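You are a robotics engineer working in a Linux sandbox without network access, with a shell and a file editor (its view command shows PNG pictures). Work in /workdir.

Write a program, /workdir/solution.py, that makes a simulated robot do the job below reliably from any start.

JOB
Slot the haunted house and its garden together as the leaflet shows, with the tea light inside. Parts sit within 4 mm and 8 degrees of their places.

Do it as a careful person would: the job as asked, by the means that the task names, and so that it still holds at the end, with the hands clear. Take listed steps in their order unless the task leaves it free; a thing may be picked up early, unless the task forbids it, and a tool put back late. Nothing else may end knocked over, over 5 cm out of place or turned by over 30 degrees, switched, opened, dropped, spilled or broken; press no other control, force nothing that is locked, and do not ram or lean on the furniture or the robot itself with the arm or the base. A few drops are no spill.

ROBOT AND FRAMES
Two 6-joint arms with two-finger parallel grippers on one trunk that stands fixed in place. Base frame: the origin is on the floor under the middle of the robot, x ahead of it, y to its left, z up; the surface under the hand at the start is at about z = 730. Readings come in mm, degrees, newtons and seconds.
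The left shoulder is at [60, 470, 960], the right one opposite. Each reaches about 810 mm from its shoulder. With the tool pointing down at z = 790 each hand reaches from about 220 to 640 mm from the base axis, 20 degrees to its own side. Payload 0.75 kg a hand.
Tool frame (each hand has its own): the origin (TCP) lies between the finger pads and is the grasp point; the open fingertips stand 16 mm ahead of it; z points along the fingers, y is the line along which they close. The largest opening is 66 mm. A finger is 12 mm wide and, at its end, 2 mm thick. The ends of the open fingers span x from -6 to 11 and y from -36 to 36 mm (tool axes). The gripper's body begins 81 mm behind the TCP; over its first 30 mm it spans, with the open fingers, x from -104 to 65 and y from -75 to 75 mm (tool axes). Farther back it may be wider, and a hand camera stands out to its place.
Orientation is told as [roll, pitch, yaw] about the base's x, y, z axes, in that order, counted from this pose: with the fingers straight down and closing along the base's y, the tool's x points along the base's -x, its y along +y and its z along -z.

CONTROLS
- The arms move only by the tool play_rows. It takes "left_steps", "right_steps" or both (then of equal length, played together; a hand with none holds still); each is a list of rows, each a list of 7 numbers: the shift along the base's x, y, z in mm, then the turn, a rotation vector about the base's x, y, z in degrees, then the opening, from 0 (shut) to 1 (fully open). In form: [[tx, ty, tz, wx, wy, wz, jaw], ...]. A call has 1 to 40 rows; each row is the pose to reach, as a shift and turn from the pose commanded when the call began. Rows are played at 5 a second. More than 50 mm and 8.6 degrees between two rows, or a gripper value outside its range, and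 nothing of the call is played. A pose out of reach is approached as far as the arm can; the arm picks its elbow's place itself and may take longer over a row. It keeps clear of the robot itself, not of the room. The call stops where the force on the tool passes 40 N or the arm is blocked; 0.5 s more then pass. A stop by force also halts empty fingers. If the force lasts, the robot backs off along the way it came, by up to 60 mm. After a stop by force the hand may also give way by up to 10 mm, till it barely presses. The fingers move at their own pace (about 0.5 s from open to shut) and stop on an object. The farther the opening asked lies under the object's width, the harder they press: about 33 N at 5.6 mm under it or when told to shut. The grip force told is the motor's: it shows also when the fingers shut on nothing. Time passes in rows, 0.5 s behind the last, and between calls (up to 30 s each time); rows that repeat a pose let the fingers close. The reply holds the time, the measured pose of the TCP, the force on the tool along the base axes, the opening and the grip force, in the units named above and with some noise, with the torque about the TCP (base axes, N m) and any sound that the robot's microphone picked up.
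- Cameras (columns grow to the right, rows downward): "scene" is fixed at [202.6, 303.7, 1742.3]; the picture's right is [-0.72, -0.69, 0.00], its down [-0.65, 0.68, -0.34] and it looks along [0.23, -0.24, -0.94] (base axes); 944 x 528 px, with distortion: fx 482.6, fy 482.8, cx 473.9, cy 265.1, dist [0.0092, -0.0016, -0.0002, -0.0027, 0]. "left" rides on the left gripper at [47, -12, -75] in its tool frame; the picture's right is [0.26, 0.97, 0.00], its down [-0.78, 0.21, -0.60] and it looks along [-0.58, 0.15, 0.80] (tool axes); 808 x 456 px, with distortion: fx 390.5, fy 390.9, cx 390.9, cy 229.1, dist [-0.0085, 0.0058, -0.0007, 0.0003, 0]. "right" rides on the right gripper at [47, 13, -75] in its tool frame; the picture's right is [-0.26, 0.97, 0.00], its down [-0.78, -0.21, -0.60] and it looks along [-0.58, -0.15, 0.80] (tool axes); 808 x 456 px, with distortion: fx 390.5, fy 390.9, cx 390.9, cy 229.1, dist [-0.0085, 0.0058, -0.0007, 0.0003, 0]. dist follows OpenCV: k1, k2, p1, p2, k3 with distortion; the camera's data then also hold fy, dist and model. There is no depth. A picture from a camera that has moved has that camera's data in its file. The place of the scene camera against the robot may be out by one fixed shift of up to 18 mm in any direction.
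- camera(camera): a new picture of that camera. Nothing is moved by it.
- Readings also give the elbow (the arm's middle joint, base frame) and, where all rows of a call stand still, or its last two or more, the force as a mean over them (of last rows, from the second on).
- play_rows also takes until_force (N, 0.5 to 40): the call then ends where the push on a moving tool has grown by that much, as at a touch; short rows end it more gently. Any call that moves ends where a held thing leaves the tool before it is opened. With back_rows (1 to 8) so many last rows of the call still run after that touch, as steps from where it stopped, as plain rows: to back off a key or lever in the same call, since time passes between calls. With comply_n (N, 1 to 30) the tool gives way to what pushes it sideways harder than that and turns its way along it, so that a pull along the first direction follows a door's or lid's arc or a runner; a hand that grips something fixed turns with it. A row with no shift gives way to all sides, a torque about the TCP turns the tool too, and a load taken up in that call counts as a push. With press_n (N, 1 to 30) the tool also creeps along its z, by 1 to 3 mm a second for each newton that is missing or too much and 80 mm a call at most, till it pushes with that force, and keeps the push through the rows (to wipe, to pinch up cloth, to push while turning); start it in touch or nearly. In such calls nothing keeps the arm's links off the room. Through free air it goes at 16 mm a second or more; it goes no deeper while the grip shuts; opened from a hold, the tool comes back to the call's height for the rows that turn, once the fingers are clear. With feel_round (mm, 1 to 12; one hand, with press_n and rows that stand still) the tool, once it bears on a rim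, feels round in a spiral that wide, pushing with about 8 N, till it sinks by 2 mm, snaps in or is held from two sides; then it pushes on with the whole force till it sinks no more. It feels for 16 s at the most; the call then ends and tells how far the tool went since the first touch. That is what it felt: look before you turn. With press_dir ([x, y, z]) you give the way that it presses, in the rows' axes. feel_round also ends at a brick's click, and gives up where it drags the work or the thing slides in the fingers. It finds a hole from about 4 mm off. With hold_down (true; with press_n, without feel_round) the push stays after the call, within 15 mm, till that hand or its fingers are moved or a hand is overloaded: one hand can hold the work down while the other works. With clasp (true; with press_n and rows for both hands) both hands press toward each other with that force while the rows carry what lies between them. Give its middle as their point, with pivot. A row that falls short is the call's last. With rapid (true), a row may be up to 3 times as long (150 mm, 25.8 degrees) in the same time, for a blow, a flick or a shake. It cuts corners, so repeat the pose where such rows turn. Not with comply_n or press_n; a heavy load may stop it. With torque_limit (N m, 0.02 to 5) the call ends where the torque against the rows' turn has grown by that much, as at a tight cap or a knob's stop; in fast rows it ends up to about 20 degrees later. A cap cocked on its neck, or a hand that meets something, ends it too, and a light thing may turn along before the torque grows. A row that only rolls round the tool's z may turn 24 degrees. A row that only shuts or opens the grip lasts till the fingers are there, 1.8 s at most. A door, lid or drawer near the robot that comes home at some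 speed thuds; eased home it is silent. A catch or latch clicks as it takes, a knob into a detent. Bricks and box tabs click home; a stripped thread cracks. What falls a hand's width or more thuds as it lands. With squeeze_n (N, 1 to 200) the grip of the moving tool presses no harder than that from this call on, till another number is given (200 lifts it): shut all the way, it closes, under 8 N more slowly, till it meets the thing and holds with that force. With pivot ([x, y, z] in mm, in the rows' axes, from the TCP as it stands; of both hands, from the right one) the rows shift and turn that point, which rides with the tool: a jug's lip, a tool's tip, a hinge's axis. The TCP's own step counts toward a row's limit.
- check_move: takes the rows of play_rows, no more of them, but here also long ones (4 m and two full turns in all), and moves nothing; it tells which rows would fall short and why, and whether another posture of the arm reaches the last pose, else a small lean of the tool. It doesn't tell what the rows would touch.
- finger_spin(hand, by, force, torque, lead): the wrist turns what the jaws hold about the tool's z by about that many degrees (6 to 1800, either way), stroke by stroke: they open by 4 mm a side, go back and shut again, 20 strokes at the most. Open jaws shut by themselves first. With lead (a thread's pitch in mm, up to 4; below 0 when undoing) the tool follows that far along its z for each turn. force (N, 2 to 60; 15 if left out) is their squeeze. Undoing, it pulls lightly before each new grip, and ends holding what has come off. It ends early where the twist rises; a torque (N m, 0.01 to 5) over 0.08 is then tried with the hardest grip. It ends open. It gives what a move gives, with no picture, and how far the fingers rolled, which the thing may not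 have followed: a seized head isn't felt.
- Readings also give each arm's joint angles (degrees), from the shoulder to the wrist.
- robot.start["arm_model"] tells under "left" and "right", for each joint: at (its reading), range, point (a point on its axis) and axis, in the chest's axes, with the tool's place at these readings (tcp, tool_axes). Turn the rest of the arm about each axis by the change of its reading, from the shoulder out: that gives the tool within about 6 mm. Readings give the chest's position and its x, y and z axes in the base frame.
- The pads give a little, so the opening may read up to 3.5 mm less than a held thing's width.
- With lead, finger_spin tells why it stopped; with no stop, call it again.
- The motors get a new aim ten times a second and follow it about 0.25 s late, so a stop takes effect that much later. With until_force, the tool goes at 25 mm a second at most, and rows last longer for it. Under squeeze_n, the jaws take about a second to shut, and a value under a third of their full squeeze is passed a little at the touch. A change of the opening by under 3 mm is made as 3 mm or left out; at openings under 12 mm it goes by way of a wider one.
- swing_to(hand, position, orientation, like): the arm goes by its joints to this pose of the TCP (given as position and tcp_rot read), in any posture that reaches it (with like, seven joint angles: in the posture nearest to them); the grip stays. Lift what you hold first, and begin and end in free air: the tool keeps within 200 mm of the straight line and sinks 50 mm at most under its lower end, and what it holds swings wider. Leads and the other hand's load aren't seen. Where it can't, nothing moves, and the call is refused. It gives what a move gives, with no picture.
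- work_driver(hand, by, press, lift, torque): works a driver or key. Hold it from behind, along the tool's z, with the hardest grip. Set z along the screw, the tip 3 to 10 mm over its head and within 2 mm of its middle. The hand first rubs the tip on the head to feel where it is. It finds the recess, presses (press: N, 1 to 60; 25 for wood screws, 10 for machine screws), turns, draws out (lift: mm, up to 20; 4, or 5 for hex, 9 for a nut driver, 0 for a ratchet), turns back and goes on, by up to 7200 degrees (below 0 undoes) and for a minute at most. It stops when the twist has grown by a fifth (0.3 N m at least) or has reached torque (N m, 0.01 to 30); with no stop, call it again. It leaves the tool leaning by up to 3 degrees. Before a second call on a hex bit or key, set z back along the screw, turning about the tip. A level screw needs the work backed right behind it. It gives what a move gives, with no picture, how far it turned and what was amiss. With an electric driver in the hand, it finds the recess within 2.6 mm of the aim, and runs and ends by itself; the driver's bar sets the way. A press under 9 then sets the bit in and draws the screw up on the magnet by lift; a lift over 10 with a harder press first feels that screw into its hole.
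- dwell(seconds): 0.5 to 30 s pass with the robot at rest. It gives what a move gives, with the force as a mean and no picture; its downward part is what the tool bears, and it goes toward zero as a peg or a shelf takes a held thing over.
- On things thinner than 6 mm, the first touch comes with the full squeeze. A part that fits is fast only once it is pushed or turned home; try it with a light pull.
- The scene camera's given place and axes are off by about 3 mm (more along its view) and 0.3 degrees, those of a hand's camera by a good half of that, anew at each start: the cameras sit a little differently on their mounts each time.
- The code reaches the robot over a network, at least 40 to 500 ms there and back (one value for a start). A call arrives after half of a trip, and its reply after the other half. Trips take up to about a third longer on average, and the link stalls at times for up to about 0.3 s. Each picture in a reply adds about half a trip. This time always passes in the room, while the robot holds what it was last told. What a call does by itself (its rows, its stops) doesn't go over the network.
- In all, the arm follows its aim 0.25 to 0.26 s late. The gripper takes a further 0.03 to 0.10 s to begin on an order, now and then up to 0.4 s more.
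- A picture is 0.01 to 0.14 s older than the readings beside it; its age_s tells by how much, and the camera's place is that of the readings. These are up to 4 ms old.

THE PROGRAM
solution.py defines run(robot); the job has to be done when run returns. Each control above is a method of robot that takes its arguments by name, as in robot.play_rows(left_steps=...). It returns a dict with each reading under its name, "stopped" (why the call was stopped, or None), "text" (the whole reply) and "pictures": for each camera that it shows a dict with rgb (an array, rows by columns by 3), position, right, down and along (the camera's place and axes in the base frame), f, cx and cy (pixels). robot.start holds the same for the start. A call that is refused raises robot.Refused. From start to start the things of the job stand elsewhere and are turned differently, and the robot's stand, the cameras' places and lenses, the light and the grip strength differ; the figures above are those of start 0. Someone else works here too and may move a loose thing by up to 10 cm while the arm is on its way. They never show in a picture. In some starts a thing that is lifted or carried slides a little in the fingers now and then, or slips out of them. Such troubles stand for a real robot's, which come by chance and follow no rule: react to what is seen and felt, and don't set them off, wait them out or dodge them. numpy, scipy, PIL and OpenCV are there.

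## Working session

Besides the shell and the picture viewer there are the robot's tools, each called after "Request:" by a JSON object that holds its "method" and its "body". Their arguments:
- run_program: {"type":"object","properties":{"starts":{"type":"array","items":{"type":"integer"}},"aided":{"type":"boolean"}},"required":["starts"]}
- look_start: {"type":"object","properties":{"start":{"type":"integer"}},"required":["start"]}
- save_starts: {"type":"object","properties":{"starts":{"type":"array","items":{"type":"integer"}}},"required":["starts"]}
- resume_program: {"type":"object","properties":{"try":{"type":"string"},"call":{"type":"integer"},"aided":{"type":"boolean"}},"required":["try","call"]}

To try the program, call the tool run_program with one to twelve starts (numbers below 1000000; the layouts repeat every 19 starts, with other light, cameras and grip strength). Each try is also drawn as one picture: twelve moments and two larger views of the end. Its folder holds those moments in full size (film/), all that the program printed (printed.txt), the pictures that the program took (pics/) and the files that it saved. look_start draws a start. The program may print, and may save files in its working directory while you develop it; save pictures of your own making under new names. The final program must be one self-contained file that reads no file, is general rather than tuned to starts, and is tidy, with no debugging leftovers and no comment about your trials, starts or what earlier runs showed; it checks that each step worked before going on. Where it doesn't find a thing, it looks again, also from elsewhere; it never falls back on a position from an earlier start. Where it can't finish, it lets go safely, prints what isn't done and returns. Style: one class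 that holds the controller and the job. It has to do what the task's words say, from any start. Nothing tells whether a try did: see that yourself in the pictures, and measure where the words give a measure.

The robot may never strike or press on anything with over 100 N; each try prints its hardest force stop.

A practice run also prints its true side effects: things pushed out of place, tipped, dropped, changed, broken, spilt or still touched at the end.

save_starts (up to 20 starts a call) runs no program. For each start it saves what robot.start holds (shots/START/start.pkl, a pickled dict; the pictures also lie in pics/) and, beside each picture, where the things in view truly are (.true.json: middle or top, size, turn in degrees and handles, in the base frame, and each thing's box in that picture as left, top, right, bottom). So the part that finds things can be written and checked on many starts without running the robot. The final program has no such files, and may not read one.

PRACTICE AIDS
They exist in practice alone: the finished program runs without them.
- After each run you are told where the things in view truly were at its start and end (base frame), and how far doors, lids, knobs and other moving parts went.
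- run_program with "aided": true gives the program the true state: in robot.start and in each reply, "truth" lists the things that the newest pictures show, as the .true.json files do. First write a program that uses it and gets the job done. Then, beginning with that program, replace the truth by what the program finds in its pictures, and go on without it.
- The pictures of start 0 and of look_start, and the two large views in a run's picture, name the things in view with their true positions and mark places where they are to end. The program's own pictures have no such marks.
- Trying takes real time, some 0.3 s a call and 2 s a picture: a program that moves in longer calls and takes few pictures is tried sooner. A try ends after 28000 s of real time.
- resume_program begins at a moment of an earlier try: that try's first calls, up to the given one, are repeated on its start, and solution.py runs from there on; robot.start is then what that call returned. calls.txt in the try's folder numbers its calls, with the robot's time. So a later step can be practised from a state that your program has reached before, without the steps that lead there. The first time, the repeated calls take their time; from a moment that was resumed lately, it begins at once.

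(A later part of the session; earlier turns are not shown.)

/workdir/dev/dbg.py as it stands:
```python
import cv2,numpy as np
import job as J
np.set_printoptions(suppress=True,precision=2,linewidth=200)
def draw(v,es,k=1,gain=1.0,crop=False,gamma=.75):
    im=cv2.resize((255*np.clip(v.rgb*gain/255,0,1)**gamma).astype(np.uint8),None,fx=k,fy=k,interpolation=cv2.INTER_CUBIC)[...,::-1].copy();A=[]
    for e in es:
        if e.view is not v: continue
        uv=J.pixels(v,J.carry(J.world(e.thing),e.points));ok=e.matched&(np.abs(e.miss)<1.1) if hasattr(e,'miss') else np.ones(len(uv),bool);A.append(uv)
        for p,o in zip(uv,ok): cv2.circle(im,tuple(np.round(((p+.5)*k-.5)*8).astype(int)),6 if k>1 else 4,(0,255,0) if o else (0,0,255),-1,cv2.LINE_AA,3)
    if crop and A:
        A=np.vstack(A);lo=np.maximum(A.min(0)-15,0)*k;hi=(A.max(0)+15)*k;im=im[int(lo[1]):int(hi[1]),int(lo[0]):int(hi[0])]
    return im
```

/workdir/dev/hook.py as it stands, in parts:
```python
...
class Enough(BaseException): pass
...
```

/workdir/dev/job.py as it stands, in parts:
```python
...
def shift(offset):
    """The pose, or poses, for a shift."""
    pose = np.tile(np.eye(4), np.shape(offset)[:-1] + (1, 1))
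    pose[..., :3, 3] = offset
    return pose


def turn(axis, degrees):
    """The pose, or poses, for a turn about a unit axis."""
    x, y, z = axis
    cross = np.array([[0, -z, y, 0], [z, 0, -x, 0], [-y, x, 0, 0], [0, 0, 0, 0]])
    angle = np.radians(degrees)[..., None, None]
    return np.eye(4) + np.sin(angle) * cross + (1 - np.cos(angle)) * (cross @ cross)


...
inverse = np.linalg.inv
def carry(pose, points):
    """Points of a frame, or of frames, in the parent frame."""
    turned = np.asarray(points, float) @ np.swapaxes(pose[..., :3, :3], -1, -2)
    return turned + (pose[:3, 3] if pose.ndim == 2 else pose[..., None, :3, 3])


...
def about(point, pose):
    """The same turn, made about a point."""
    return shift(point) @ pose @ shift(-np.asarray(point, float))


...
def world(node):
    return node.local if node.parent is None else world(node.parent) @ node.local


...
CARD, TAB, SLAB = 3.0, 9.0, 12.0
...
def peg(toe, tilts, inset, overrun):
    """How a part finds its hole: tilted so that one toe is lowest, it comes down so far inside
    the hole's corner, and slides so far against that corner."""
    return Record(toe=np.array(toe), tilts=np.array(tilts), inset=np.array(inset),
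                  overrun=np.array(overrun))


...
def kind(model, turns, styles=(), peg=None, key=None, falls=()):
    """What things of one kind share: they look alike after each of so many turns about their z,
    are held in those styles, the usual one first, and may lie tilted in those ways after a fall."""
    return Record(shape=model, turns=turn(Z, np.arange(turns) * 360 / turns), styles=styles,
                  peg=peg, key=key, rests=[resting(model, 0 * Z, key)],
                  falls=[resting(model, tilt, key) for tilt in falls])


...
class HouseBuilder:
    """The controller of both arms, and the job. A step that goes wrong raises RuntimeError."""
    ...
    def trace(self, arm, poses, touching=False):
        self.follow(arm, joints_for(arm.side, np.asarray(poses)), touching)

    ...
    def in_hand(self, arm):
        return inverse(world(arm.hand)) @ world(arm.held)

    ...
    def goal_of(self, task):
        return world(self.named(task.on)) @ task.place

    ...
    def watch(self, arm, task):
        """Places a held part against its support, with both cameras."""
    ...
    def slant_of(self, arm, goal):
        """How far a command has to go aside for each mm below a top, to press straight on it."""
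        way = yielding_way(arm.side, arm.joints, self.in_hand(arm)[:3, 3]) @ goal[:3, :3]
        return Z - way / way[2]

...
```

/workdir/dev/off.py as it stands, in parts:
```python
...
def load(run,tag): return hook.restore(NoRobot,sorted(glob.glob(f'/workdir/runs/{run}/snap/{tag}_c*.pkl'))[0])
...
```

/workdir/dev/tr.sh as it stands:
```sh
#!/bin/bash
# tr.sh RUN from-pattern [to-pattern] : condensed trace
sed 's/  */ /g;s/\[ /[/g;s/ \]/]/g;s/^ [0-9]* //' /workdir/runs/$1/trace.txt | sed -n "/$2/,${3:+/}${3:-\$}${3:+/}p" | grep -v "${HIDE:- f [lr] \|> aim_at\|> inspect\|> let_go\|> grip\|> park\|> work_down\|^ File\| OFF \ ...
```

Request:
{"method": "resume_program", "body": {"try": "028_start95", "call": 611}}

```text
start 95: the program ran to its end; ended at 1795 s after 182 calls; force stops 0; side effects: house stone2 is still touched; picture: runs/029_start95/film.png
truly, at the start (base frame, mm): garden base middle [457.0, 50.0, 745.0], turned 12.0 degrees; door wall middle [615.0, 280.0, 804.0], turned -90.0 degrees; window wall middle [615.0, 407.0, 804.0], turned -90.0 degrees; side wall middle [550.0, 280.0, 772.0], turned -90.0 degrees; side wall middle [550.0, 407.0, 772.0], turned -90.0 degrees; black tree middle [615.0, -190.0, 797.0], turned -90.0 degrees; brown tree middle [616.0, -305.0, 792.0], turned -90.0 degrees; card ghost middle [550.0, -190.0, 775.0], turned -90.0 degrees; card pumpkin middle [490.0, -315.0, 767.0], turned -90.0 degrees; gravestone middle [490.0, -170.0, 768.0], turned -90.0 degrees; gravestone middle [490.0, -240.0, 768.0], turned -90.0 degrees; fence middle [490.0, 280.0, 763.0], turned -90.0 degrees; fence middle [490.0, 407.0, 763.0], turned -90.0 degrees; card bat middle [550.0, -290.0, 763.0], turned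 -90.0 degrees; tea light middle [367.0, -142.0, 756.0], turned 148.0 degrees; roof middle [387.0, 355.0, 781.0], turned 22.0 degrees
truly, at the end (base frame, mm): garden base middle [416.0, 39.0, 745.0], turned 3.0 degrees; door wall middle [401.0, 42.0, 804.0], turned 2.0 degrees; window wall middle [398.0, 110.0, 804.0], turned 3.0 degrees; side wall middle [441.0, 78.0, 782.0], turned -87.0 degrees; side wall middle [357.0, 74.0, 782.0], turned -87.0 degrees; black tree middle [512.0, 95.0, 797.0], turned -177.0 degrees; brown tree middle [512.0, 95.0, 802.0], turned -87.0 degrees; card ghost middle [552.0, -192.0, 775.0], turned -90.0 degrees; card pumpkin middle [492.0, -317.0, 767.0], turned -90.0 degrees; gravestone middle [492.0, -172.0, 768.0], turned -90.0 degrees; gravestone middle [475.0, 2.0, 795.0], turned -177.0 degrees; fence middle [490.0, 280.0, 763.0], turned -90.0 degrees; fence middle [490.0, 407.0, 763.0], turned -90.0 degrees; card bat middle [399.0, 77.0, 903.0], turned -177.0 degrees; roof middle [399.0, 77.0, 849.0], turned 2.0 degrees; tower middle [298.0, 83.0, 798.0], turned -87.0 degrees
At the gravestone: the right arm doesn't reach that far.
At the gravestone: the right arm doesn't reach that far.
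At the gravestone: the right arm doesn't reach that far.
At the gravestone: the right arm doesn't reach that far.
FAIL too many mishaps
11 set 1795.2 cpu 19
```

```bash
cd /workdir; sed 's/  */ /g;s/\[ /[/g;s/ \]/]/g' runs/029_start95/trace.txt | grep -a ' P \|TRY\|END\| ! ' | cut -c1-150 | head -56
```

```text
 1520 c627 TRY (1, -1) 1 [-0.33 -0.37 0.]
 1524 c629 P 5 toe [0.4 0.3 5.5] aim [-2. 2.2 3.] rot [12.1 6.7 0.4] F [6.1 6.2 -3.]
 1526 c630 P 10 toe [-2.4 1.1 -2.2] aim [-2.8 1.3 -2.5] rot [12. 7.1 0.9] F [4.1 2.5 0.8]
 1527 c631 P 12 toe [-2.6 0.3 -1.4] aim [-2.9 -0.8 -2.6] rot [12. 7. 0.8] F [6. 6.4 -2.9]
 1528 c632 P 14 toe [-3.3 -0.3 -0.] aim [-2.9 -2.9 -2.7] rot [12.1 7. 0.9] F [6.3 7.4 -3.3]
 1530 c633 P 16 toe [-2.7 -3.3 0.3] aim [-2.9 -5. -2.8] rot [12.1 7. 0.7] F [6.2 6.7 -2.3]
 1531 c634 P 18 toe [-3.3 -5.7 0.4] aim [-3. -7. -2.9] rot [12.2 6.8 0.6] F [5. 6.3 -2.1]
 1532 c635 P 20 toe [-3.9 -7. 0.4] aim [-3. -9.1 -3.] rot [12.4 6.8 0.8] F [5.4 5.6 -2.3]
 1534 c636 P 24 toe [-0.5 -4.5 0.4] aim [0.8 -6.9 -3.5] rot [12.2 6.9 1.1] F [-6. -4.6 4.5]
 1535 c637 P 28 toe [3.7 -2.1 0.3] aim [4.7 -4.7 -4.] rot [12.2 7.1 0.8] F [-7. -5.5 5.]
 1537 c638 P 33 toe [2.2 -2.8 0.5] aim [-3.5 -2.2 -6.] rot [4.2 1.5 0.] F [-2.6 -4.7 4.8]
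 1538 c639 P 36 toe [1.6 -2.7 0.5] aim [-2. -2.2 -6.] rot [0.4 -0.1 0.2] F [-4.8 -5.8 6.4]
 1540 c642 END [1.5 -3.2 9.5 0.3 0. -0.]
 1540 c642 TRY (1, -1) 0 [-0.34 -0.39 0.]
 1545 c644 P 5 toe [0.1 1.3 4.8] aim [-2. 2.2 3.] rot [11.9 6.6 0.5] F [4.4 4.6 -2.8]
 1547 c645 P 10 toe [-3. 0.8 -1.8] aim [-2. 2.2 -2.5] rot [11.9 7.2 0.7] F [-4.8 -4.7 4.4]
 1548 c646 P 12 toe [-1.4 1. -3.1] aim [-2. 0.2 -2.6] rot [12. 6.9 0.7] F [1.9 2.6 -2.1]
 1549 c647 P 14 toe [-1.6 -0.1 -0.4] aim [-2. -1.9 -2.7] rot [12. 7. 0.8] F [6.3 6.2 -2.3]
 1550 c648 P 16 toe [-2.6 -1.7 0.3] aim [-2. -3.9 -2.8] rot [12. 7. 0.7] F [4.8 6.3 -1.8]
 1551 c649 P 18 toe [-2.7 -3.4 0.4] aim [-2. -6. -2.9] rot [12.1 6.9 0.7] F [4.6 6.5 -2.2]
 1553 c650 P 20 toe [-2.3 -4.6 0.6] aim [-2. -8. -3.] rot [12.2 6.9 0.8] F [5.8 5.5 -1.7]
 1554 c651 P 24 toe [1.1 -2.5 0.2] aim [2. -5.6 -3.5] rot [12.2 6.8 1.] F [-6.8 -5.3 4.6]
 1556 c652 P 28 toe [4.6 -0.3 0.4] aim [6. -3.2 -4.] rot [12.2 7. 1.] F [-6.8 -5.9 4.6]
 1558 c653 P 33 toe [4.9 -0.4 0.4] aim [-1.5 0. -6.] rot [4.1 1.7 -0.1] F [-2.6 -4.8 4.6]
 1559 c654 P 36 toe [5.1 -0.3 0.6] aim [0. 0. -6.] rot [0.6 -0.3 0.2] F [-4.3 -6.1 5.]
 1560 c657 END [5.1 -0.7 9.4 0.4 -0.5 0.1]
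 1560 c657 TRY (1, 1) 1 [-0.34 -0.39 0.]
 1564 c658 ! seat the right arm doesn't reach that far
 1595 c672 TRY (1, -1) 1 [-0.33 -0.37 0.]
 1599 c674 P 5 toe [-1.1 1.5 5.1] aim [-2. 2.2 3.] rot [12. 6.9 0.3] F [5.6 6. -1.9]
 1600 c675 P 10 toe [-3.2 1.4 -1.5] aim [-2.8 1.3 -2.5] rot [11.9 7.1 0.8] F [-0. -0.9 -0.8]
 1602 c676 P 12 toe [-3.1 -0.3 -0.3] aim [-2.9 -0.8 -2.6] rot [11.9 6.8 1.] F [4.9 7.2 -2.5]
 1603 c677 P 14 toe [-4.6 -0.5 -0.2] aim [-2.9 -2.9 -2.7] rot [12.5 6.9 0.7] F [6.4 6.7 -2.6]
 1604 c678 P 16 toe [-3.4 -2. 0.3] aim [-2.9 -5. -2.8] rot [12.2 6.9 1.] F [3.9 5.2 -0.9]
 1605 c679 P 18 toe [-3.5 -5.6 0.4] aim [-3. -7. -2.9] rot [12.2 6.9 0.7] F [6.1 6. -2.5]
 1606 c680 P 20 toe [-3. -5.9 0.5] aim [-3. -9.1 -3.] rot [12.4 6.7 0.9] F [4.2 5.5 -2.5]
 1608 c681 P 24 toe [1.9 -5.6 0.8] aim [0.8 -6.9 -3.5] rot [12.3 6.7 0.7] F [-5.8 -5.2 4.1]
 1610 c682 P 28 toe [4.7 -3. -0.] aim [4.7 -4.7 -4.] rot [12.2 6.7 1.] F [-5.6 -5. 4.6]
 1612 c683 P 33 toe [3.4 -3.7 0.4] aim [-3.5 -2.2 -6.] rot [4.2 1.2 -0.2] F [-2. -4.1 4.6]
 1613 c684 P 36 toe [2.9 -3.7 0.7] aim [-2. -2.2 -6.] rot [0.4 -0.5 -0.2] F [-3.5 -6.5 5.5]
 1614 c687 END [2.4 -4.4 9.6 0.3 -0.4 -0.4]
 1614 c687 TRY (1, -1) 0 [-0.35 -0.39 0.]
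 1620 c689 P 5 toe [-0.4 1.1 5.3] aim [-2. 2.2 3.] rot [12. 6.7 0.6] F [6.5 5.2 -1.9]
 1621 c690 P 10 toe [-0.6 3. 0.5] aim [-2. 2.2 -2.5] rot [12.3 6.8 0.8] F [-0.9 -0.8 2.3]
 1623 c691 P 12 toe [-0.5 1.5 0.2] aim [-2. 0.2 -2.6] rot [12.2 6.9 0.8] F [3.5 5.4 -3.]
 1624 c692 P 14 toe [-1.1 -1.3 0.3] aim [-2. -1.9 -2.7] rot [12.3 6.9 0.7] F [5.1 6.8 -1.9]
 1625 c693 P 16 toe [-1. -2.4 0.6] aim [-2. -3.9 -2.8] rot [12.3 6.6 0.8] F [2.3 2.8 -2.9]
 1626 c694 P 18 toe [-1.5 -3.6 0.5] aim [-2. -6. -2.9] rot [12.3 6.6 0.9] F [4.9 6. -1.6]
 1628 c695 P 20 toe [-2.4 -5.5 0.7] aim [-2. -8. -3.] rot [12.3 6.8 0.9] F [5.2 5.7 -1.3]
 1629 c696 P 24 toe [1. -2.9 0.6] aim [2. -5.6 -3.5] rot [12.2 6.9 1.] F [-5.1 -5.8 4.5]
 1631 c697 P 28 toe [5.3 -0.9 0.2] aim [6. -3.2 -4.] rot [12.3 6.7 0.7] F [-6.5 -6.4 6.]
 1633 c698 P 33 toe [5. -1.1 0.6] aim [-1.5 0. -6.] rot [4.4 1.4 -0.5] F [-2.4 -4.9 4.]
 1634 c699 P 36 toe [5. -1. 0.9] aim [0. 0. -6.] rot [0.4 -0.3 -0.1] F [-4.4 -7.3 5.4]
 1635 c702 END [5.1 -1.1 9.6 0.5 -0.3 0.]
 1635 c702 TRY (1, 1) 1 [-0.34 -0.39 0.]
 1639 c703 ! seat the right arm doesn't reach that far
```

```bash
cd /workdir; cat > dev/exp4.py <<'E'
"""Capture window of plain pecks."""
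import hook,job as J,numpy as np,itertools,pickle
from job import *
log=hook.log
def install(numbers,N=30):
    rng=np.random.default_rng(1);out=[]
    def press_on(s,arm,task,twist,attempt):
        if task.number not in numbers or attempt or getattr(task,'did',0): return old(s,arm,task,twist,attempt)
        task.did=1;peg=arm.held.kind.peg
        for tx,ty,corner in ((0,0,(1,-1)),(1,12,(1,-1)),(1,6,(1,-1)),(0,12,(1,-1))):
            goal=s.goal_of(task)@twist;rim=goal@shift(task.depth*Z);toe=peg.toe*(*corner,1);slant=s.slant_of(arm,goal)
            tilt=about(toe,turn(X,-ty*corner[1])@turn(Y,tx*peg.tilts[0]*corner[0]))
            def where(): return carry(inverse(rim)@world(arm.held),toe)-toe
            def go(ps): s.trace(arm,rim@shift(np.array(ps,float))@tilt@inverse(s.in_hand(arm)),True)
            go([(0,0,8)]*3)
            for k in range(N):
                x,y=-corner[0]*1.0*tx,rng.uniform(-3,3)
                go([(x,y,z) for z in (4,8,8,7,6,5,4,3,2)]);a=where()
                go([np.array((x,y,z))+slant*max(0,-z) for z in (1,0,-1,-2,-3,-4,-5)]);b=where()
                log('K',task.number,tx,ty,round(y,1),a.round(1),b.round(1));out.append((task.number,tx,ty,y,*a,*b))
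                go([(*b[:2],z) for z in np.linspace(b[2],3,5)])
            s.watch(arm,task)
        pickle.dump(np.array(out),open('pecks.pkl','wb'))
        if task.number==numbers[-1]: raise hook.Enough('done')
        return old(s,arm,task,twist,attempt)
    old=J.HouseBuilder.press_on;J.HouseBuilder.press_on=press_on
E
echo '{"keep":false,"maxfail":1,"resume":"028_start95/snap/t11_c611.pkl","exp":["exp4",[11]]}' > dev/conf.json
```

```text
(no output)
```

Request:
{"method": "resume_program", "body": {"try": "028_start95", "call": 611}}

```text
start 95: the program ran to its end; ended at 2328 s after 388 calls; force stops 0; side effects: house stone2 is still touched; picture: runs/030_start95/film.png
truly, at the start (base frame, mm): garden base middle [457.0, 50.0, 745.0], turned 12.0 degrees; door wall middle [615.0, 280.0, 804.0], turned -90.0 degrees; window wall middle [615.0, 407.0, 804.0], turned -90.0 degrees; side wall middle [550.0, 280.0, 772.0], turned -90.0 degrees; side wall middle [550.0, 407.0, 772.0], turned -90.0 degrees; black tree middle [615.0, -190.0, 797.0], turned -90.0 degrees; brown tree middle [616.0, -305.0, 792.0], turned -90.0 degrees; card ghost middle [550.0, -190.0, 775.0], turned -90.0 degrees; card pumpkin middle [490.0, -315.0, 767.0], turned -90.0 degrees; gravestone middle [490.0, -170.0, 768.0], turned -90.0 degrees; gravestone middle [490.0, -240.0, 768.0], turned -90.0 degrees; fence middle [490.0, 280.0, 763.0], turned -90.0 degrees; fence middle [490.0, 407.0, 763.0], turned -90.0 degrees; card bat middle [550.0, -290.0, 763.0], turned -90.0 degrees; tea light middle [367.0, -142.0, 756.0], turned 148.0 degrees; roof middle [387.0, 355.0, 781.0], turned 22.0 degrees
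truly, at the end (base frame, mm): garden base middle [415.0, 37.0, 745.0], turned 2.0 degrees; door wall middle [400.0, 41.0, 804.0], turned 2.0 degrees; window wall middle [398.0, 109.0, 804.0], turned 2.0 degrees; side wall middle [441.0, 77.0, 782.0], turned -88.0 degrees; side wall middle [357.0, 74.0, 782.0], turned -88.0 degrees; black tree middle [512.0, 93.0, 797.0], turned -178.0 degrees; brown tree middle [512.0, 93.0, 802.0], turned -88.0 degrees; card ghost middle [552.0, -192.0, 775.0], turned -90.0 degrees; card pumpkin middle [492.0, -317.0, 767.0], turned -90.0 degrees; gravestone middle [492.0, -172.0, 768.0], turned -90.0 degrees; gravestone middle [474.0, -5.0, 781.0], turned -178.0 degrees; fence middle [490.0, 280.0, 763.0], turned -90.0 degrees; fence middle [490.0, 407.0, 763.0], turned -90.0 degrees; card bat middle [398.0, 76.0, 903.0], turned -178.0 degrees; roof middle [399.0, 76.0, 849.0], turned 2.0 degrees; tower middle [298.0, 83.0, 798.0], turned -87.0 degrees
FAIL done
11 set 2327.2 cpu 10
```

```bash
cd /workdir; cat > dev/pecks.py <<'E'
import sys,pickle,numpy as np,cv2,glob
D=np.vstack([pickle.load(open(f,'rb')) for r in sys.argv[1:] for f in glob.glob('/workdir/runs/%s_*/pecks.pkl'%r)])
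keys=sorted({tuple(r[:3]) for r in D});ims=[]
for k in keys:
    d=D[(D[:,:3]==k).all(1)];im=np.full((260,400,3),255,np.uint8)
    P=lambda y,z:(int(200+y*40),int(70-z*26))
    for y in range(-4,5): cv2.line(im,P(y,2.5),P(y,-7),(220,220,220) if y else (150,150,150),1)
    for z in range(-6,3): cv2.line(im,P(-5,z),P(5,z),(220,220,220) if z else (150,150,150),1)
    for r in d:
        cv2.line(im,P(r[5],2.2),P(r[8],r[9]),(0,150,0) if r[9]<-1.3 else (0,0,220),1);cv2.circle(im,P(r[8],r[9]),3,(0,150,0) if r[9]<-1.3 else (0,0,220),-1)
    cv2.putText(im,'%d x%d y%d in %d/%d'%(*k,(d[:,9]<-1.3).sum(),len(d)),(5,250),0,.5,(0,0,0),1);ims.append(im)
    print(k,'hover-aim y: mean %.2f sd %.2f'%((d[:,5]-d[:,3]).mean(),(d[:,5]-d[:,3]).std()),'x mean %.2f sd %.2f'%(d[:,4].mean(),d[:,4].std()),'z %.1f sd %.1f'%(d[:,6].mean(),d[:,6].std()),'drift',(d[:,7:9]-d[:,4:6]).mean(0).round(1),(d[:,7:9]-d[:,4:6]).std(0).round(1))
while len(ims)%2: ims.append(ims[0]*0+255)
cv2.imwrite('/workdir/pics/g.png',np.vstack([np.hstack(ims[i:i+2]) for i in range(0,len(ims),2)]))
E
python3 dev/pecks.py 030
```

```text
(np.float64(11.0), np.float64(0.0), np.float64(0.0)) hover-aim y: mean 0.02 sd 1.08 x mean -0.45 sd 0.65 z 1.9 sd 1.1 drift [0.  0.5] [0.9 1.3]
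(np.float64(11.0), np.float64(0.0), np.float64(12.0)) hover-aim y: mean -0.09 sd 1.08 x mean 0.12 sd 0.85 z 2.7 sd 1.2 drift [0.2 1.1] [1.1 1.4]
(np.float64(11.0), np.float64(1.0), np.float64(6.0)) hover-aim y: mean -0.36 sd 0.81 x mean -1.32 sd 0.62 z 1.8 sd 1.1 drift [0.  0.4] [0.8 1.1]
(np.float64(11.0), np.float64(1.0), np.float64(12.0)) hover-aim y: mean -0.13 sd 0.76 x mean -0.69 sd 0.77 z 2.7 sd 1.3 drift [-0.8  0.1] [0.9 0.8]
```

View /workdir/pics/g.png

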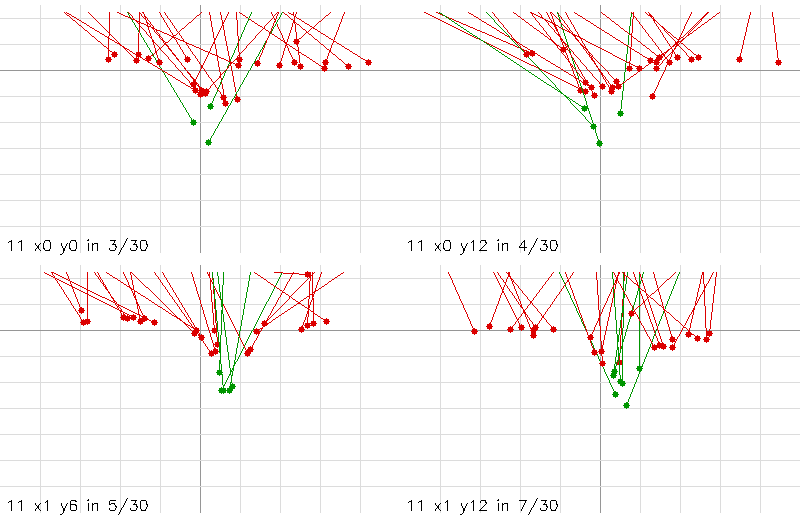

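```bash
cd /workdir; python3 - <<'E'
import pickle,numpy as np
D=pickle.load(open('runs/030_start95/pecks.pkl','rb'))
np.set_printoptions(suppress=True,linewidth=150)
for k in ((0,0),(1,6)):
    d=D[(D[:,1]==k[0])&(D[:,2]==k[1])];d=d[np.argsort(d[:,3])];print(k);print(d[:,3:].round(1))
E
```

```text
(0, 0)
[[-2.8 -0.5 -2.3  2.7 -0.1 -2.3  0.4]
 [-2.2  0.2 -1.4  2.1 -0.3 -1.   0.3]
 [-2.1 -0.9 -3.4  2.  -0.1 -2.1  0.6]
 [-2.  -1.  -2.8  0.5  0.1 -1.6  0.4]
 [-1.8  0.2 -1.5  2.8 -0.4 -1.5  0.6]
 [-1.4 -0.1  0.   3.5  0.  -1.3  0.4]
 [-1.3 -1.2 -1.   0.6 -0.4 -0.3  0.4]
 [-1.3 -1.7 -3.3  0.4 -0.3 -0.1 -0.8]
 [-1.2 -0.  -1.8  1.  -0.9 -0.2 -2. ]
 [-1.1 -0.9 -1.4  0.5 -0.4  0.  -0.8]
 [-1.  -0.5 -1.8  1.4 -1.2  0.  -0.9]
 [-0.6 -0.1  0.7  2.8 -1.1 -0.2 -0.6]
 [-0.5 -1.8 -1.5  0.6 -0.6  0.1 -0.9]
 [-0.5  0.4  1.3  3.  -0.5  0.3 -1.4]
 [-0.3  0.1 -0.9  1.4 -1.   0.6 -1.1]
 [-0.1 -0.3  0.9  3.2  0.3  1.   0.4]
 [ 0.1 -0.   0.2  2.9 -0.9  0.6 -1.3]
 [ 0.2  0.1  0.5  3.1 -1.3  0.9 -1.1]
 [ 0.2 -1.3 -2.1  0.4  0.2  1.   0.2]
 [ 0.3  0.4  1.9  3.4 -1.1  0.2 -0.8]
 [ 1.3 -0.1  2.4  2.2 -0.   2.   0.2]
 [ 1.5 -0.4  2.   1.9 -0.2  1.4  0.2]
 [ 1.5 -0.2  3.3  3.9 -0.8  2.4  1.1]
 [ 1.7 -0.9  2.1  2.7 -0.3  0.2 -2.8]
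 [ 2.  -1.1  1.8  1.7 -0.5  2.4  0.3]
 [ 2.7 -1.1  1.   0.1 -0.5  3.1  0. ]
 [ 2.7  0.8  3.6  2.6 -0.   3.1  0.3]
 [ 2.8 -1.5  2.2  1.3 -0.3  4.2  0.3]
 [ 2.8 -0.2  2.3  0.5 -0.5  2.5  0.1]
 [ 2.9 -0.1  2.1  2.7 -0.1  3.7  0.1]]
(1, 6)
[[-3.  -1.8 -3.7  0.5 -1.3 -2.9  0.3]
 [-2.9 -0.1 -2.8  4.2 -0.3 -2.8  0.3]
 [-2.6 -1.7 -3.3  1.5 -1.4 -3.   0.7]
 [-2.1 -1.3 -2.6  2.1 -0.7 -1.9  0.5]
 [-2.  -0.5 -3.9  0.6 -1.7 -1.7  0.5]
 [-1.7 -1.7 -1.9  2.9 -1.6 -1.4  0.4]
 [-1.7 -1.8 -3.7  0.8 -1.1 -1.1  0.3]
 [-1.5 -1.1 -1.7  2.6 -0.8 -1.5  0.3]
 [-1.4 -2.  -2.6  0.5 -0.7 -1.8  0.4]
 [-1.3 -0.9 -2.3  1.7 -1.1 -0.1 -0. ]
 [-1.1 -1.5 -0.9  2.  -1.2  0.  -0.3]
 [-0.7 -1.7 -1.7  0.7 -1.2 -0.1 -0.1]
 [-0.5 -0.6 -1.1  2.6 -2.   0.3 -0.9]
 [-0.1 -1.4  0.3  2.8 -2.2  0.4 -0.5]
 [ 0.5 -1.3  0.6  2.5 -1.9  0.5 -1.6]
 [ 0.8 -1.5  0.2  1.8 -0.6  0.4 -0. ]
 [ 0.9 -2.7 -0.2  0.6 -1.2  0.4 -0.8]
 [ 1.  -1.5  0.4  0.5 -1.1  0.8 -2.2]
 [ 1.  -1.8  0.3  0.7 -2.   0.6 -2.3]
 [ 1.3 -0.6  2.1  2.9 -1.7  0.5 -2.3]
 [ 1.6 -2.7  1.3  0.6 -1.4  0.7 -2.3]
 [ 1.8 -0.5  3.   2.4 -0.5  2.5  0. ]
 [ 2.  -1.6  2.9  3.7 -1.1  1.6  0.2]
 [ 2.  -0.6  2.3  2.3 -2.   1.3 -0.8]
 [ 2.  -1.5  1.9  2.2 -1.4  2.7  2.2]
 [ 2.  -1.2  0.2 -0.2 -1.9  1.2 -0.9]
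 [ 2.3 -1.   2.8  2.1 -1.   2.8  0.2]
 [ 2.4 -1.8  1.4  1.1 -1.   3.2  0.3]
 [ 2.5 -1.   2.8  2.4 -1.3  2.7  0.2]
 [ 2.8 -0.4  3.6  3.2 -1.   1.4 -0.1]]
```

```bash
cd /workdir; cat > dev/exp5.py <<'E'
"""Pecks with dither and feedback."""
import hook,job as J,numpy as np,itertools,pickle
from job import *
log=hook.log
def pattern(slant,ax=2.5,ay=0,deep=7,first=4,sl=1,yaw=0,rock=0,n=16,period=8):
    zs=np.r_[5,4,3,2,1,np.arange(0,-first-.1,-1),np.linspace(-first,-deep,n+1)[1:],-deep-.5,-deep-1]
    k=np.r_[np.zeros(len(zs)-n-2),np.arange(1,n+1),0,0]*2*np.pi/period
    on=k>0
    P=np.c_[ax*np.sin(k),ay*np.sin(k*1.5),zs]+sl*np.outer((-zs).clip(0),slant)
    return shift(P)@about(-TAB*Z,turn(Z,yaw*np.sin(1.5*k))@turn(Y,rock*np.sin(k)))
V={'plain':dict(ax=0,n=3),'x2.5':dict(),'x4':dict(ax=4),'x2.5ns':dict(sl=0),'x2.5hs':dict(sl=.5),'xy':dict(ax=3,ay=1.5),'rock':dict(ax=0,rock=3),'xyaw':dict(ax=3,yaw=1.2),
   'xyy':dict(ax=3,ay=1.5,yaw=1.2),'xyyhs':dict(ax=3,ay=1.5,yaw=1.2,sl=.5),'light':dict(ax=3,ay=1.5,yaw=1.2,first=2,deep=5)}
def install(numbers,names,N=14):
    rng=np.random.default_rng(1);out=[]
    def press_on(s,arm,task,twist,attempt):
        if task.number not in numbers or attempt or getattr(task,'did',0): return old(s,arm,task,twist,attempt)
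        task.did=1
        for name in names:
            goal=s.goal_of(task)@twist;rim=goal@shift(task.depth*Z);slant=s.slant_of(arm,goal)
            def where(): return carry(inverse(rim)@world(arm.held),-TAB*Z)+TAB*Z
            def go(ps): s.trace(arm,rim@ps@inverse(s.in_hand(arm)),True)
            go(shift(np.array([(0,0,6.)]*3)))
            aim=np.zeros(3);res=[]
            for k in range(N):
                go(shift(aim)@pattern(slant,**V[name]));b=where();res.append(b)
                log('K',task.number,name,aim.round(1),b.round(1));out.append((task.number,name,*aim,*b))
                go(shift(np.array([(*b[:2],z) for z in np.linspace(b[2],6,7)])))
                aim=np.zeros(3) if b[2]<-2.2 else (aim-0.7*b.clip(-2,2)*(1,1,0)+rng.normal(0,.3,3)*(1,1,0)).clip(-4,4)
            log('RES',task.number,task.name,name,''.join('#' if b[2]<-2.2 else 'o' if b[2]<-.5 else '.' for b in res),'slant',slant.round(2),'z in %.1f'%np.mean([b[2] for b in res if b[2]<-2.2] or 0))
            s.watch(arm,task)
        pickle.dump(out,open('pecks2.pkl','wb'))
        if task.number==numbers[-1]: raise hook.Enough('done')
        return old(s,arm,task,twist,attempt)
    old=J.HouseBuilder.press_on;J.HouseBuilder.press_on=press_on
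E
echo '{"keep":false,"maxfail":1,"resume":"028_start95/snap/t11_c611.pkl","exp":["exp5",[11],["plain","x2.5","x4","x2.5ns","x2.5hs","xy","rock","xyy","light"]]}' > dev/conf.json
```

```text
(no output)
```

Request:
{"method": "resume_program", "body": {"try": "028_start95", "call": 611}}

```text
start 95: the program ran to its end; ended at 2589 s after 295 calls; force stops 0; side effects: house stone2 is still touched; picture: runs/031_start95/film.png
truly, at the start (base frame, mm): garden base middle [457.0, 50.0, 745.0], turned 12.0 degrees; door wall middle [615.0, 280.0, 804.0], turned -90.0 degrees; window wall middle [615.0, 407.0, 804.0], turned -90.0 degrees; side wall middle [550.0, 280.0, 772.0], turned -90.0 degrees; side wall middle [550.0, 407.0, 772.0], turned -90.0 degrees; black tree middle [615.0, -190.0, 797.0], turned -90.0 degrees; brown tree middle [616.0, -305.0, 792.0], turned -90.0 degrees; card ghost middle [550.0, -190.0, 775.0], turned -90.0 degrees; card pumpkin middle [490.0, -315.0, 767.0], turned -90.0 degrees; gravestone middle [490.0, -170.0, 768.0], turned -90.0 degrees; gravestone middle [490.0, -240.0, 768.0], turned -90.0 degrees; fence middle [490.0, 280.0, 763.0], turned -90.0 degrees; fence middle [490.0, 407.0, 763.0], turned -90.0 degrees; card bat middle [550.0, -290.0, 763.0], turned -90.0 degrees; tea light middle [367.0, -142.0, 756.0], turned 148.0 degrees; roof middle [387.0, 355.0, 781.0], turned 22.0 degrees
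truly, at the end (base frame, mm): garden base middle [402.0, 21.0, 745.0], turned -6.0 degrees; door wall middle [387.0, 26.0, 804.0], turned -6.0 degrees; window wall middle [394.0, 94.0, 804.0], turned -6.0 degrees; side wall middle [432.0, 56.0, 782.0], turned -95.0 degrees; black tree middle [505.0, 63.0, 797.0], turned 174.0 degrees; brown tree middle [505.0, 63.0, 802.0], turned -94.0 degrees; card ghost middle [552.0, -192.0, 775.0], turned -90.0 degrees; card pumpkin middle [492.0, -317.0, 767.0], turned -90.0 degrees; gravestone middle [492.0, -172.0, 768.0], turned -90.0 degrees; gravestone middle [454.0, -22.0, 785.0], turned 176.0 degrees; fence middle [490.0, 280.0, 763.0], turned -90.0 degrees; fence middle [490.0, 407.0, 763.0], turned -90.0 degrees; card bat middle [390.0, 61.0, 903.0], turned 175.0 degrees; roof middle [391.0, 61.0, 849.0], turned -6.0 degrees; tower middle [291.0, 82.0, 798.0], turned -95.0 degrees; spire middle [292.0, 82.0, 881.0], turned -5.0 degrees
FAIL done
11 set 2589.1 cpu 16
```

```bash
cd /workdir; grep -a 'RES\| ! ' runs/031*/trace.txt | sed 's/  */ /g'
```

```text
 1608 c656 RES 11 gravestone plain o#o#oo##o##### slant [-0.33 -0.37 0. ] z in -2.8
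 1731 c687 RES 11 gravestone x2.5 ##....#..#..## slant [-0.34 -0.38 0. ] z in -4.8
 1855 c718 RES 11 gravestone x4 ##............ slant [-0.33 -0.38 0. ] z in -5.5
 1978 c749 RES 11 gravestone x2.5ns #####.#..#..#. slant [-0.33 -0.38 0. ] z in -8.2
 2101 c780 RES 11 gravestone x2.5hs #.###..#..#..# slant [-0.32 -0.4 0. ] z in -6.8
 2225 c811 RES 11 gravestone xy #............. slant [-0.33 -0.42 0. ] z in -4.6
 2348 c842 RES 11 gravestone rock o#.#.......#.. slant [-0.32 -0.43 0. ] z in -4.8
 2471 c873 RES 11 gravestone xyy #........#.... slant [-0.32 -0.43 0. ] z in -6.2
 2589 c904 RES 11 gravestone light ####..#..##### slant [-0.32 -0.44 0. ] z in -4.7
```

```bash
cd /workdir; cat > /tmp/land.py <<'E'
import re,glob,sys,numpy as np
S=[]
for d in sorted(glob.glob('/workdir/runs/027_*')):
    L=[re.sub(r' +',' ',l).replace('[ ','[').replace(' ]',']').strip() for l in open(d+'/trace.txt',errors='ignore')]
    for i,l in enumerate(L):
        m=re.search(r'TASK (\d+) (.*) cpu',l)
        if m: task=m.group(2)
        if '> seat' in l: S.append((d[-2:],task,[]))
        if '> feel_in' in l:
            m=re.search(r' at \[(.*?)\]',L[i+2])
            if m: S[-1][2].append(np.array(m.group(1).split(),float)-(0,0,9,0,0,0))
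S=[s for s in S if s[2]]
F=np.array([s[2][0] for s in S]);print(len(F),'first: sd',F.std(0).round(2),'caught',(F[:,2]<-.5).mean().round(2),'in',(F[:,2]<-1.5).mean().round(2))
A=np.array([x for s in S for x in s[2]]);print(len(A),'all: sd',A.std(0).round(2))
for lo,hi in ((0,.3),(.3,.6),(.6,1),(1,1.5),(1.5,2),(2,9)):
    m=(abs(A[:,1])>=lo)&(abs(A[:,1])<hi);print(lo,hi,m.sum(),'caught %.2f in %.2f'%((A[m,2]<-.5).mean(),(A[m,2]<-1.5).mean()),'z',np.percentile(A[m,2],[10,50,90]).round(1))
P=np.array([(a[:2],b[:2]) for s in S for a,b in zip(s[2],s[2][1:])]);print(len(P),[np.corrcoef(P[:,0,k],P[:,1,k])[0,1].round(2) for k in (0,1)],(P[:,0]-P[:,1]).std(0))
for n in sorted({s[1] for s in S}):
    F=np.array([s[2][0] for s in S if s[1]==n]);print(n,len(F),F[:,:3].mean(0).round(1),F.std(0).round(1),'caught',(F[:,2]<-.5).sum())
for s in S:
    if len(s[2])>3: print(s[0],s[1],' '.join('(%.1f %.1f %.1f)'%tuple(x[:3]) for x in s[2]))
E
python3 /tmp/land.py
```

```text
109 first: sd [1.08 1.49 1.84 0.32 0.28 0.28] caught 0.53 in 0.39
219 all: sd [1.84 1.56 2.5  0.4  0.32 0.4 ]
0 0.3 32 caught 0.56 in 0.41 z [-3.8 -1.1  0.4]
0.3 0.6 34 caught 0.56 in 0.47 z [-3.6 -1.1  1.5]
0.6 1 47 caught 0.53 in 0.34 z [-4.1 -0.9  1. ]
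1 1.5 40 caught 0.45 in 0.23 z [-4.  -0.5  0.2]
1.5 2 19 caught 0.42 in 0.32 z [-4.2 -0.1  2.9]
2 9 47 caught 0.45 in 0.17 z [-3.5 -0.4  2.1]
110 [np.float64(0.68), np.float64(0.45)] [1.73615444 1.78269088]
bat 19 [ 0.1  0.4 -0.7] [1.1 2.  2.2 0.4 0.3 0.5] caught 12
black tree 11 [-0.   0.6 -0.8] [1.2 1.7 1.5 0.2 0.2 0.3] caught 6
door wall 12 [ 0.1  0.4 -1.3] [1.1 1.  1.6 0.2 0.3 0.2] caught 6
fence 14 [ 0.   0.2 -1.5] [1.  1.3 1.7 0.3 0.4 0.2] caught 7
ghost 8 [ 0.4 -0.4 -2.1] [1.3 0.9 1.9 0.3 0.2 0.3] caught 6
gravestone 23 [ 0.2 -0.2 -1.4] [1.  0.9 1.9 0.2 0.2 0.1] caught 12
pumpkin 10 [-0.6  0.  -0.6] [0.9 2.3 1.  0.5 0.3 0.3] caught 3
window wall 12 [-0.1 -0.3 -1.6] [0.8 0.9 1.7 0.2 0.2 0.2] caught 6
57 bat (0.1 -0.9 -1.0) (-0.1 -1.5 -0.9) (-0.2 -0.9 -2.1) (-0.4 0.6 -4.9) (0.4 -1.1 -0.8) (-0.1 0.3 -3.7)
59 gravestone (0.8 0.2 -0.2) (0.1 1.2 -0.2) (0.6 1.3 -0.3) (0.0 1.4 -0.2) (0.7 0.7 0.0) (0.3 1.0 -0.3)
59 gravestone (-0.5 -0.9 -0.4) (0.8 1.1 -0.4) (0.9 2.2 -0.5) (0.4 0.6 -0.2) (0.8 1.4 -0.6) (0.3 2.3 -0.7)
59 ghost (1.2 -0.8 -2.7) (1.2 0.1 0.3) (0.1 -0.3 0.5) (0.1 0.6 0.8) (-9.7 -1.5 8.0) (-9.2 -2.8 5.9)
64 bat (-1.4 0.8 -1.5) (-0.6 0.8 -0.4) (0.4 1.4 -4.2) (-0.9 0.1 -1.1) (-0.9 -0.4 0.3)
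64 bat (-0.1 0.2 -2.5) (-0.8 1.3 -0.7) (0.1 0.4 -2.4) (0.1 0.1 -2.6) (0.2 1.9 -0.8)
64 bat (0.6 3.6 -1.1) (-0.0 3.6 -1.4) (-1.2 1.4 -1.1) (0.8 3.8 -1.5) (-0.9 1.7 -2.0)
64 black tree (0.6 5.1 2.0) (-0.4 1.7 2.5) (-0.9 2.4 2.2) (0.9 5.2 1.5) (-0.5 -0.6 0.2)
65 bat (0.9 -3.3 -1.2) (-2.9 -2.1 -1.0) (-1.2 -0.8 -1.3) (-1.4 -3.7 -1.1) (-0.5 -0.6 -8.9)
65 black tree (0.8 -0.6 0.5) (-1.1 0.2 0.4) (-0.4 1.4 0.2) (1.5 2.2 0.3) (0.0 0.5 0.4) (-0.4 0.2 0.4)
65 pumpkin (-1.3 2.8 0.1) (-2.2 1.1 -0.5) (-0.6 1.1 -0.9) (7.5 3.4 1.2) (13.0 5.1 6.1)
69 gravestone (1.8 0.1 0.1) (0.5 0.4 0.7) (4.8 0.1 0.8) (2.3 0.1 0.8) (2.4 0.4 1.3) (2.5 -0.6 1.3)
69 gravestone (1.7 1.4 -6.1) (2.7 -1.1 1.4) (1.7 1.8 -4.9) (2.9 -0.3 2.0) (2.6 -0.6 1.4) (2.2 2.4 -4.6)
69 gravestone (2.4 2.0 -4.0) (2.0 -0.8 2.6) (0.7 1.8 -4.3) (1.3 2.1 -3.5) (1.9 -1.5 2.7) (0.9 -0.3 1.9)
77 pumpkin (-1.2 -5.4 0.9) (-1.8 -1.1 -0.9) (-0.8 -0.5 -1.1) (-1.8 -0.6 -0.9) (-0.8 -0.2 -1.1) (-1.2 -1.1 -1.0)
78 bat (1.6 0.9 6.4) (3.4 2.6 -0.2) (2.7 3.1 11.9) (3.9 2.1 -0.8) (2.3 1.9 -0.1) (2.3 2.3 -0.2)
78 bat (1.9 1.3 -2.2) (2.5 2.7 0.7) (2.9 2.1 -1.0) (2.7 1.6 0.1) (0.7 -0.0 -0.2)
80 fence (0.7 2.6 0.3) (1.0 -1.9 3.8) (1.8 -0.6 5.5) (1.3 -0.3 5.1) (0.5 0.0 3.7)
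85 door wall (0.3 1.0 0.0) (-0.3 0.4 -0.5) (-0.5 0.7 0.0) (-0.4 -2.3 -1.7) (-0.7 0.5 -0.4) (-0.6 -1.5 -1.9)
```

```bash
cd /workdir; grep -a "R gravestone" runs/028_start95/trace.txt | head -8 | sed 's/  */ /g'; grep -ah "ok .*| gravestone" runs/027_start*/trace.txt | grep -a "rack" | sed 's/.*| gravestone \([0-9]*\/[0-9.]*\).*/\1/' | head -30 | tr '\n' ' '; python3 - <<'E'
import cv2,numpy as np
im=cv2.imread('runs/028_start95/ov/191.jpg');print(im.shape)
cv2.imwrite('pics/g.png',cv2.resize(im[100:330,270:520],None,fx=3.5,fy=3.5,interpolation=cv2.INTER_CUBIC))
E
W=150 dev/tr.sh 028_start95 "TASK 1 " "TASK 3" | grep -v "> nest\| at \[" | tail -42; grep -a "OFF\|TASK\|> seat\|let_go" runs/028_start95/trace.txt | sed 's/  */ /g' | sed -n '/TASK 2/,/TASK 3/p' | grep -A3 let_go | head -30
```

```text
 109 c45 R gravestone [17, 18] 0.68 [ 492.5 -234.4 752. -2.3 -2.1 90.5]
 109 c45 R gravestone [17, 18] 0.67 [ 490.3 -164.4 751.2 -0.1 -0. 89.9]
63/0.89 49/0.92 56/0.85 46/0.73 66/0.94 46/0.98 66/0.86 57/0.85 106/0.95 36/0.95 67/0.97 45/0.92 49/0.79 47/0.89 60/0.91 41/0.77 103/0.90 48/1.00 65/0.92 38/0.75 67/0.93 35/0.90 66/0.94 45/0.90 60/0.86 47/0.89 63/0.91 52/0.88 67/0.93 49/0.82 (456, 808, 3)
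c151 M36 ok [57] 764/0.90 | window wall 266/0.94 [-1. -0.3 0.3 0.6 0.2 -0.1] | base 451/0.88 [-0.9 0.1 -0.1 -0.1 0.2 -0.]
c151 > advance window wall window wall
c151 PLAN window wall left straight 0.7 tcp [-6. 0. 96.] dir [0.17 0. -0.98]
c154 M37 ok [58] 388/0.89 | window wall 69/0.93 [0.9 -0.1 0.2 -0.2 0.2 -0.3] | base 287/0.87 [0.3 0.5 -0.2 0.1 -0.1 -0.]
c156 > seat left window wall
c159 M38 ok [59, 60] 1384/0.90 | window wall 77/0.75 221/0.95 [-0.4 -0.4 0.7 -1. -0.6 -0.1] | base 293/0.87 711/0.90 [-0.3 -0.1 -0.2 0. -0.1 0.]
c163 M39 ok [61, 62] 1376/0.89 | window wall 74/0.73 220/0.94 [-0.1 1.1 0.1 0.7 -0. 0.1] | base 296/0.88 704/0.89 [0. -0.1 0.1 0.1 -0.1 0.1]
c167 M40 ok [63] 1006/0.90 | window wall 252/0.97 [0.7 0.8 -0.6 -0.1 0.4 -0.] | base 709/0.88 [0.8 -0.2 0.6 -0.1 0.1 -0.]
c167 TASK 2 door wall cpu 57
c167 > set_part door wall
c167 > keep_track door wall
c170 M41 ok [64] 729/0.89 | door wall 299/0.93 [0.7 -0.4 0.9 0. -0.4 0.4] | rack 71/0.86 [0.5 -0.7 1.1 -0.1 0.1 0.3]
c170 > advance door wall door wall
c170 PLAN door wall left straight 1.3 tcp [12. 0. 94.] dir [-0.26 0. -0.97]
c173 M42 ok [65] 443/0.91 | door wall 99/0.80 [-0.3 0.6 -0.8 0.1 -0.1 -0.1] | rack 68/1.00 [-0. 0.3 -1. -0.3 0.3 -0.3]
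c175 > lift left rack
c177 M43 ok [66] 337/0.97 | rack 68/1.00 [0.1 0.1 1.3 0.3 0.1 0.1]
c177 > seat left door wall
c184 M44 ok [67, 68] 1432/0.92 | door wall 65/0.87 290/0.89 [-1.3 1.1 2.6 -0. 0.2 -0.] | base 212/0.87 619/0.94 [1.3 -1.3 -0.2 -0.3 0.2 -0.1]
c188 M45 ok [69, 70] 1340/0.89 | door wall 72/0.67 283/0.87 [2.1 -0.8 0.1 -0.5 -1.3 0.1] | base 188/0.86 566/0.92 [-0.1 0. 0.3 0.1 -0.1 0.1]
c192 M46 ok [71, 72] 1360/0.90 | door wall 65/0.86 275/0.86 [-0.3 0.6 -0.1 0.4 0.2 -0.2] | base 197/0.87 563/0.93 [0. 0. 0. 0.1 -0. -0.]
c197 M47 ok [73, 74] 1254/0.92 | door wall 63/0.84 248/0.93 [-0.2 0.7 0. 0.5 0.1 0.1] | base 203/0.89 510/0.92 [-0.3 -0.3 0.2 -0. 0.1 0.]
c201 M48 ok [75] 825/0.89 | door wall 251/0.89 [0.8 -1.8 -0.8 2. -0.3 0.] | base 523/0.89 [-0.9 1. -0.2 0.3 -0.2 0.1]
c201 > keep_track door wall
c205 M49 ok [76] 1114/0.96 | door wall 302/0.96 [-0.5 1.9 0.3 0.6 -0.5 0.] | base 651/0.96 [0.6 -1.2 0.7 -0.2 0.5 0.1]
c205 > advance door wall door wall
c205 PLAN door wall left straight 0.7 tcp [-6. 0. 96.] dir [0.17 0. -0.98]
c209 M50 ok [77] 584/0.84 | door wall 105/0.66 [0.7 -1.8 -1.2 0.2 0.4 -0.2] | base 240/0.82 [-0.8 2.1 -1.4 0. -0.3 -0.2]
c211 > seat left door wall
c214 M51 ok [78, 79] 1821/0.91 | door wall 90/0.74 237/0.89 [-0.2 -0.3 1.1 -0.9 -0.1 -0.2] | base 219/0.81 1015/0.95 [-0.5 -0.4 -0.1 -0. -0. -0.]
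c218 M52 ok [80, 81] 1866/0.88 | door wall 91/0.59 262/0.84 [0.1 0.7 0.1 0.4 -0. 0.1] | base 218/0.76 1023/0.96 [0. 0.6 0.3 0.1 0. -0.]
c222 M53 ok [82] 1407/0.94 | door wall 276/0.95 [0.7 1.4 -0.8 -2.5 -0.2 -0.1] | base 1026/0.93 [0.4 -0.6 0.5 0.1 -0.2 0.1]
c222 > keep_track door wall
c226 M54 ok [83] 1164/0.92 | door wall 294/0.90 [0. -1.9 -0.6 -2.1 0.2 0.] | base 654/0.93 [-0.4 -0.2 -0.4 -0.2 0.1 -0.]
c226 > advance door wall door wall
c226 PLAN door wall left straight 0.7 tcp [-6. 0. 96.] dir [0.17 0. -0.98]
c229 M55 ok [84] 575/0.86 | door wall 92/0.75 [0.3 0.2 0.1 -0.3 0.1 -0.] | base 253/0.84 [0.1 0.7 -0.2 -0. -0.1 -0.]
c231 > seat left door wall
c234 M56 ok [85, 86] 1729/0.92 | door wall 96/0.78 247/0.93 [-0.2 0.3 1.7 -0.4 -0. -0.4] | base 217/0.80 898/0.96 [-0.4 -0.4 -0.1 -0. 0.1 -0.1]
c238 M57 ok [87, 88] 1740/0.92 | door wall 87/0.74 256/0.96 [-0. 0.9 -0.1 0.5 -0. 0.2] | base 228/0.81 886/0.96 [-0.2 1. 0.2 0.1 0. 0.]
c242 M58 ok [89] 1266/0.94 | door wall 282/0.97 [-0.2 1.2 -0.2 -1.2 0.4 0.4] | base 894/0.93 [0.1 -0.3 0.4 0.1 -0.1 0.1]
c242 TASK 3 side wall cpu 65
 486 c197 > let_go left
 492 c201 OFF door wall [-0.3 -1.25 -0.17 3.08 0.17 0.23]
 502 c205 OFF door wall [-0.23 -0.58 -0.58 3.44 0.13 0.07]
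 519 c211 OFF door wall [ 0.06 1.17 -1.33 -3.84 -0.23 0.21]
--
 528 c218 > let_go left
 535 c222 OFF door wall [-0.2 2.44 -0.31 -2.57 -0.32 -0.09]
 543 c226 OFF door wall [ 0.18 0.65 -0.46 -4.48 -0.24 -0.04]
 552 c231 OFF door wall [-0.13 0.85 -1.97 -4.82 -0.01 0.26]
--
 560 c238 > let_go left
 568 c242 OFF door wall [-0.63 1.97 -0.53 -1.23 0.17 0.33]
 568 c242 OFF door wall [-0.63 1.97 -0.53 -1.23 0.17 0.33]
 568 c242 TASK 3 side wall cpu 65
```

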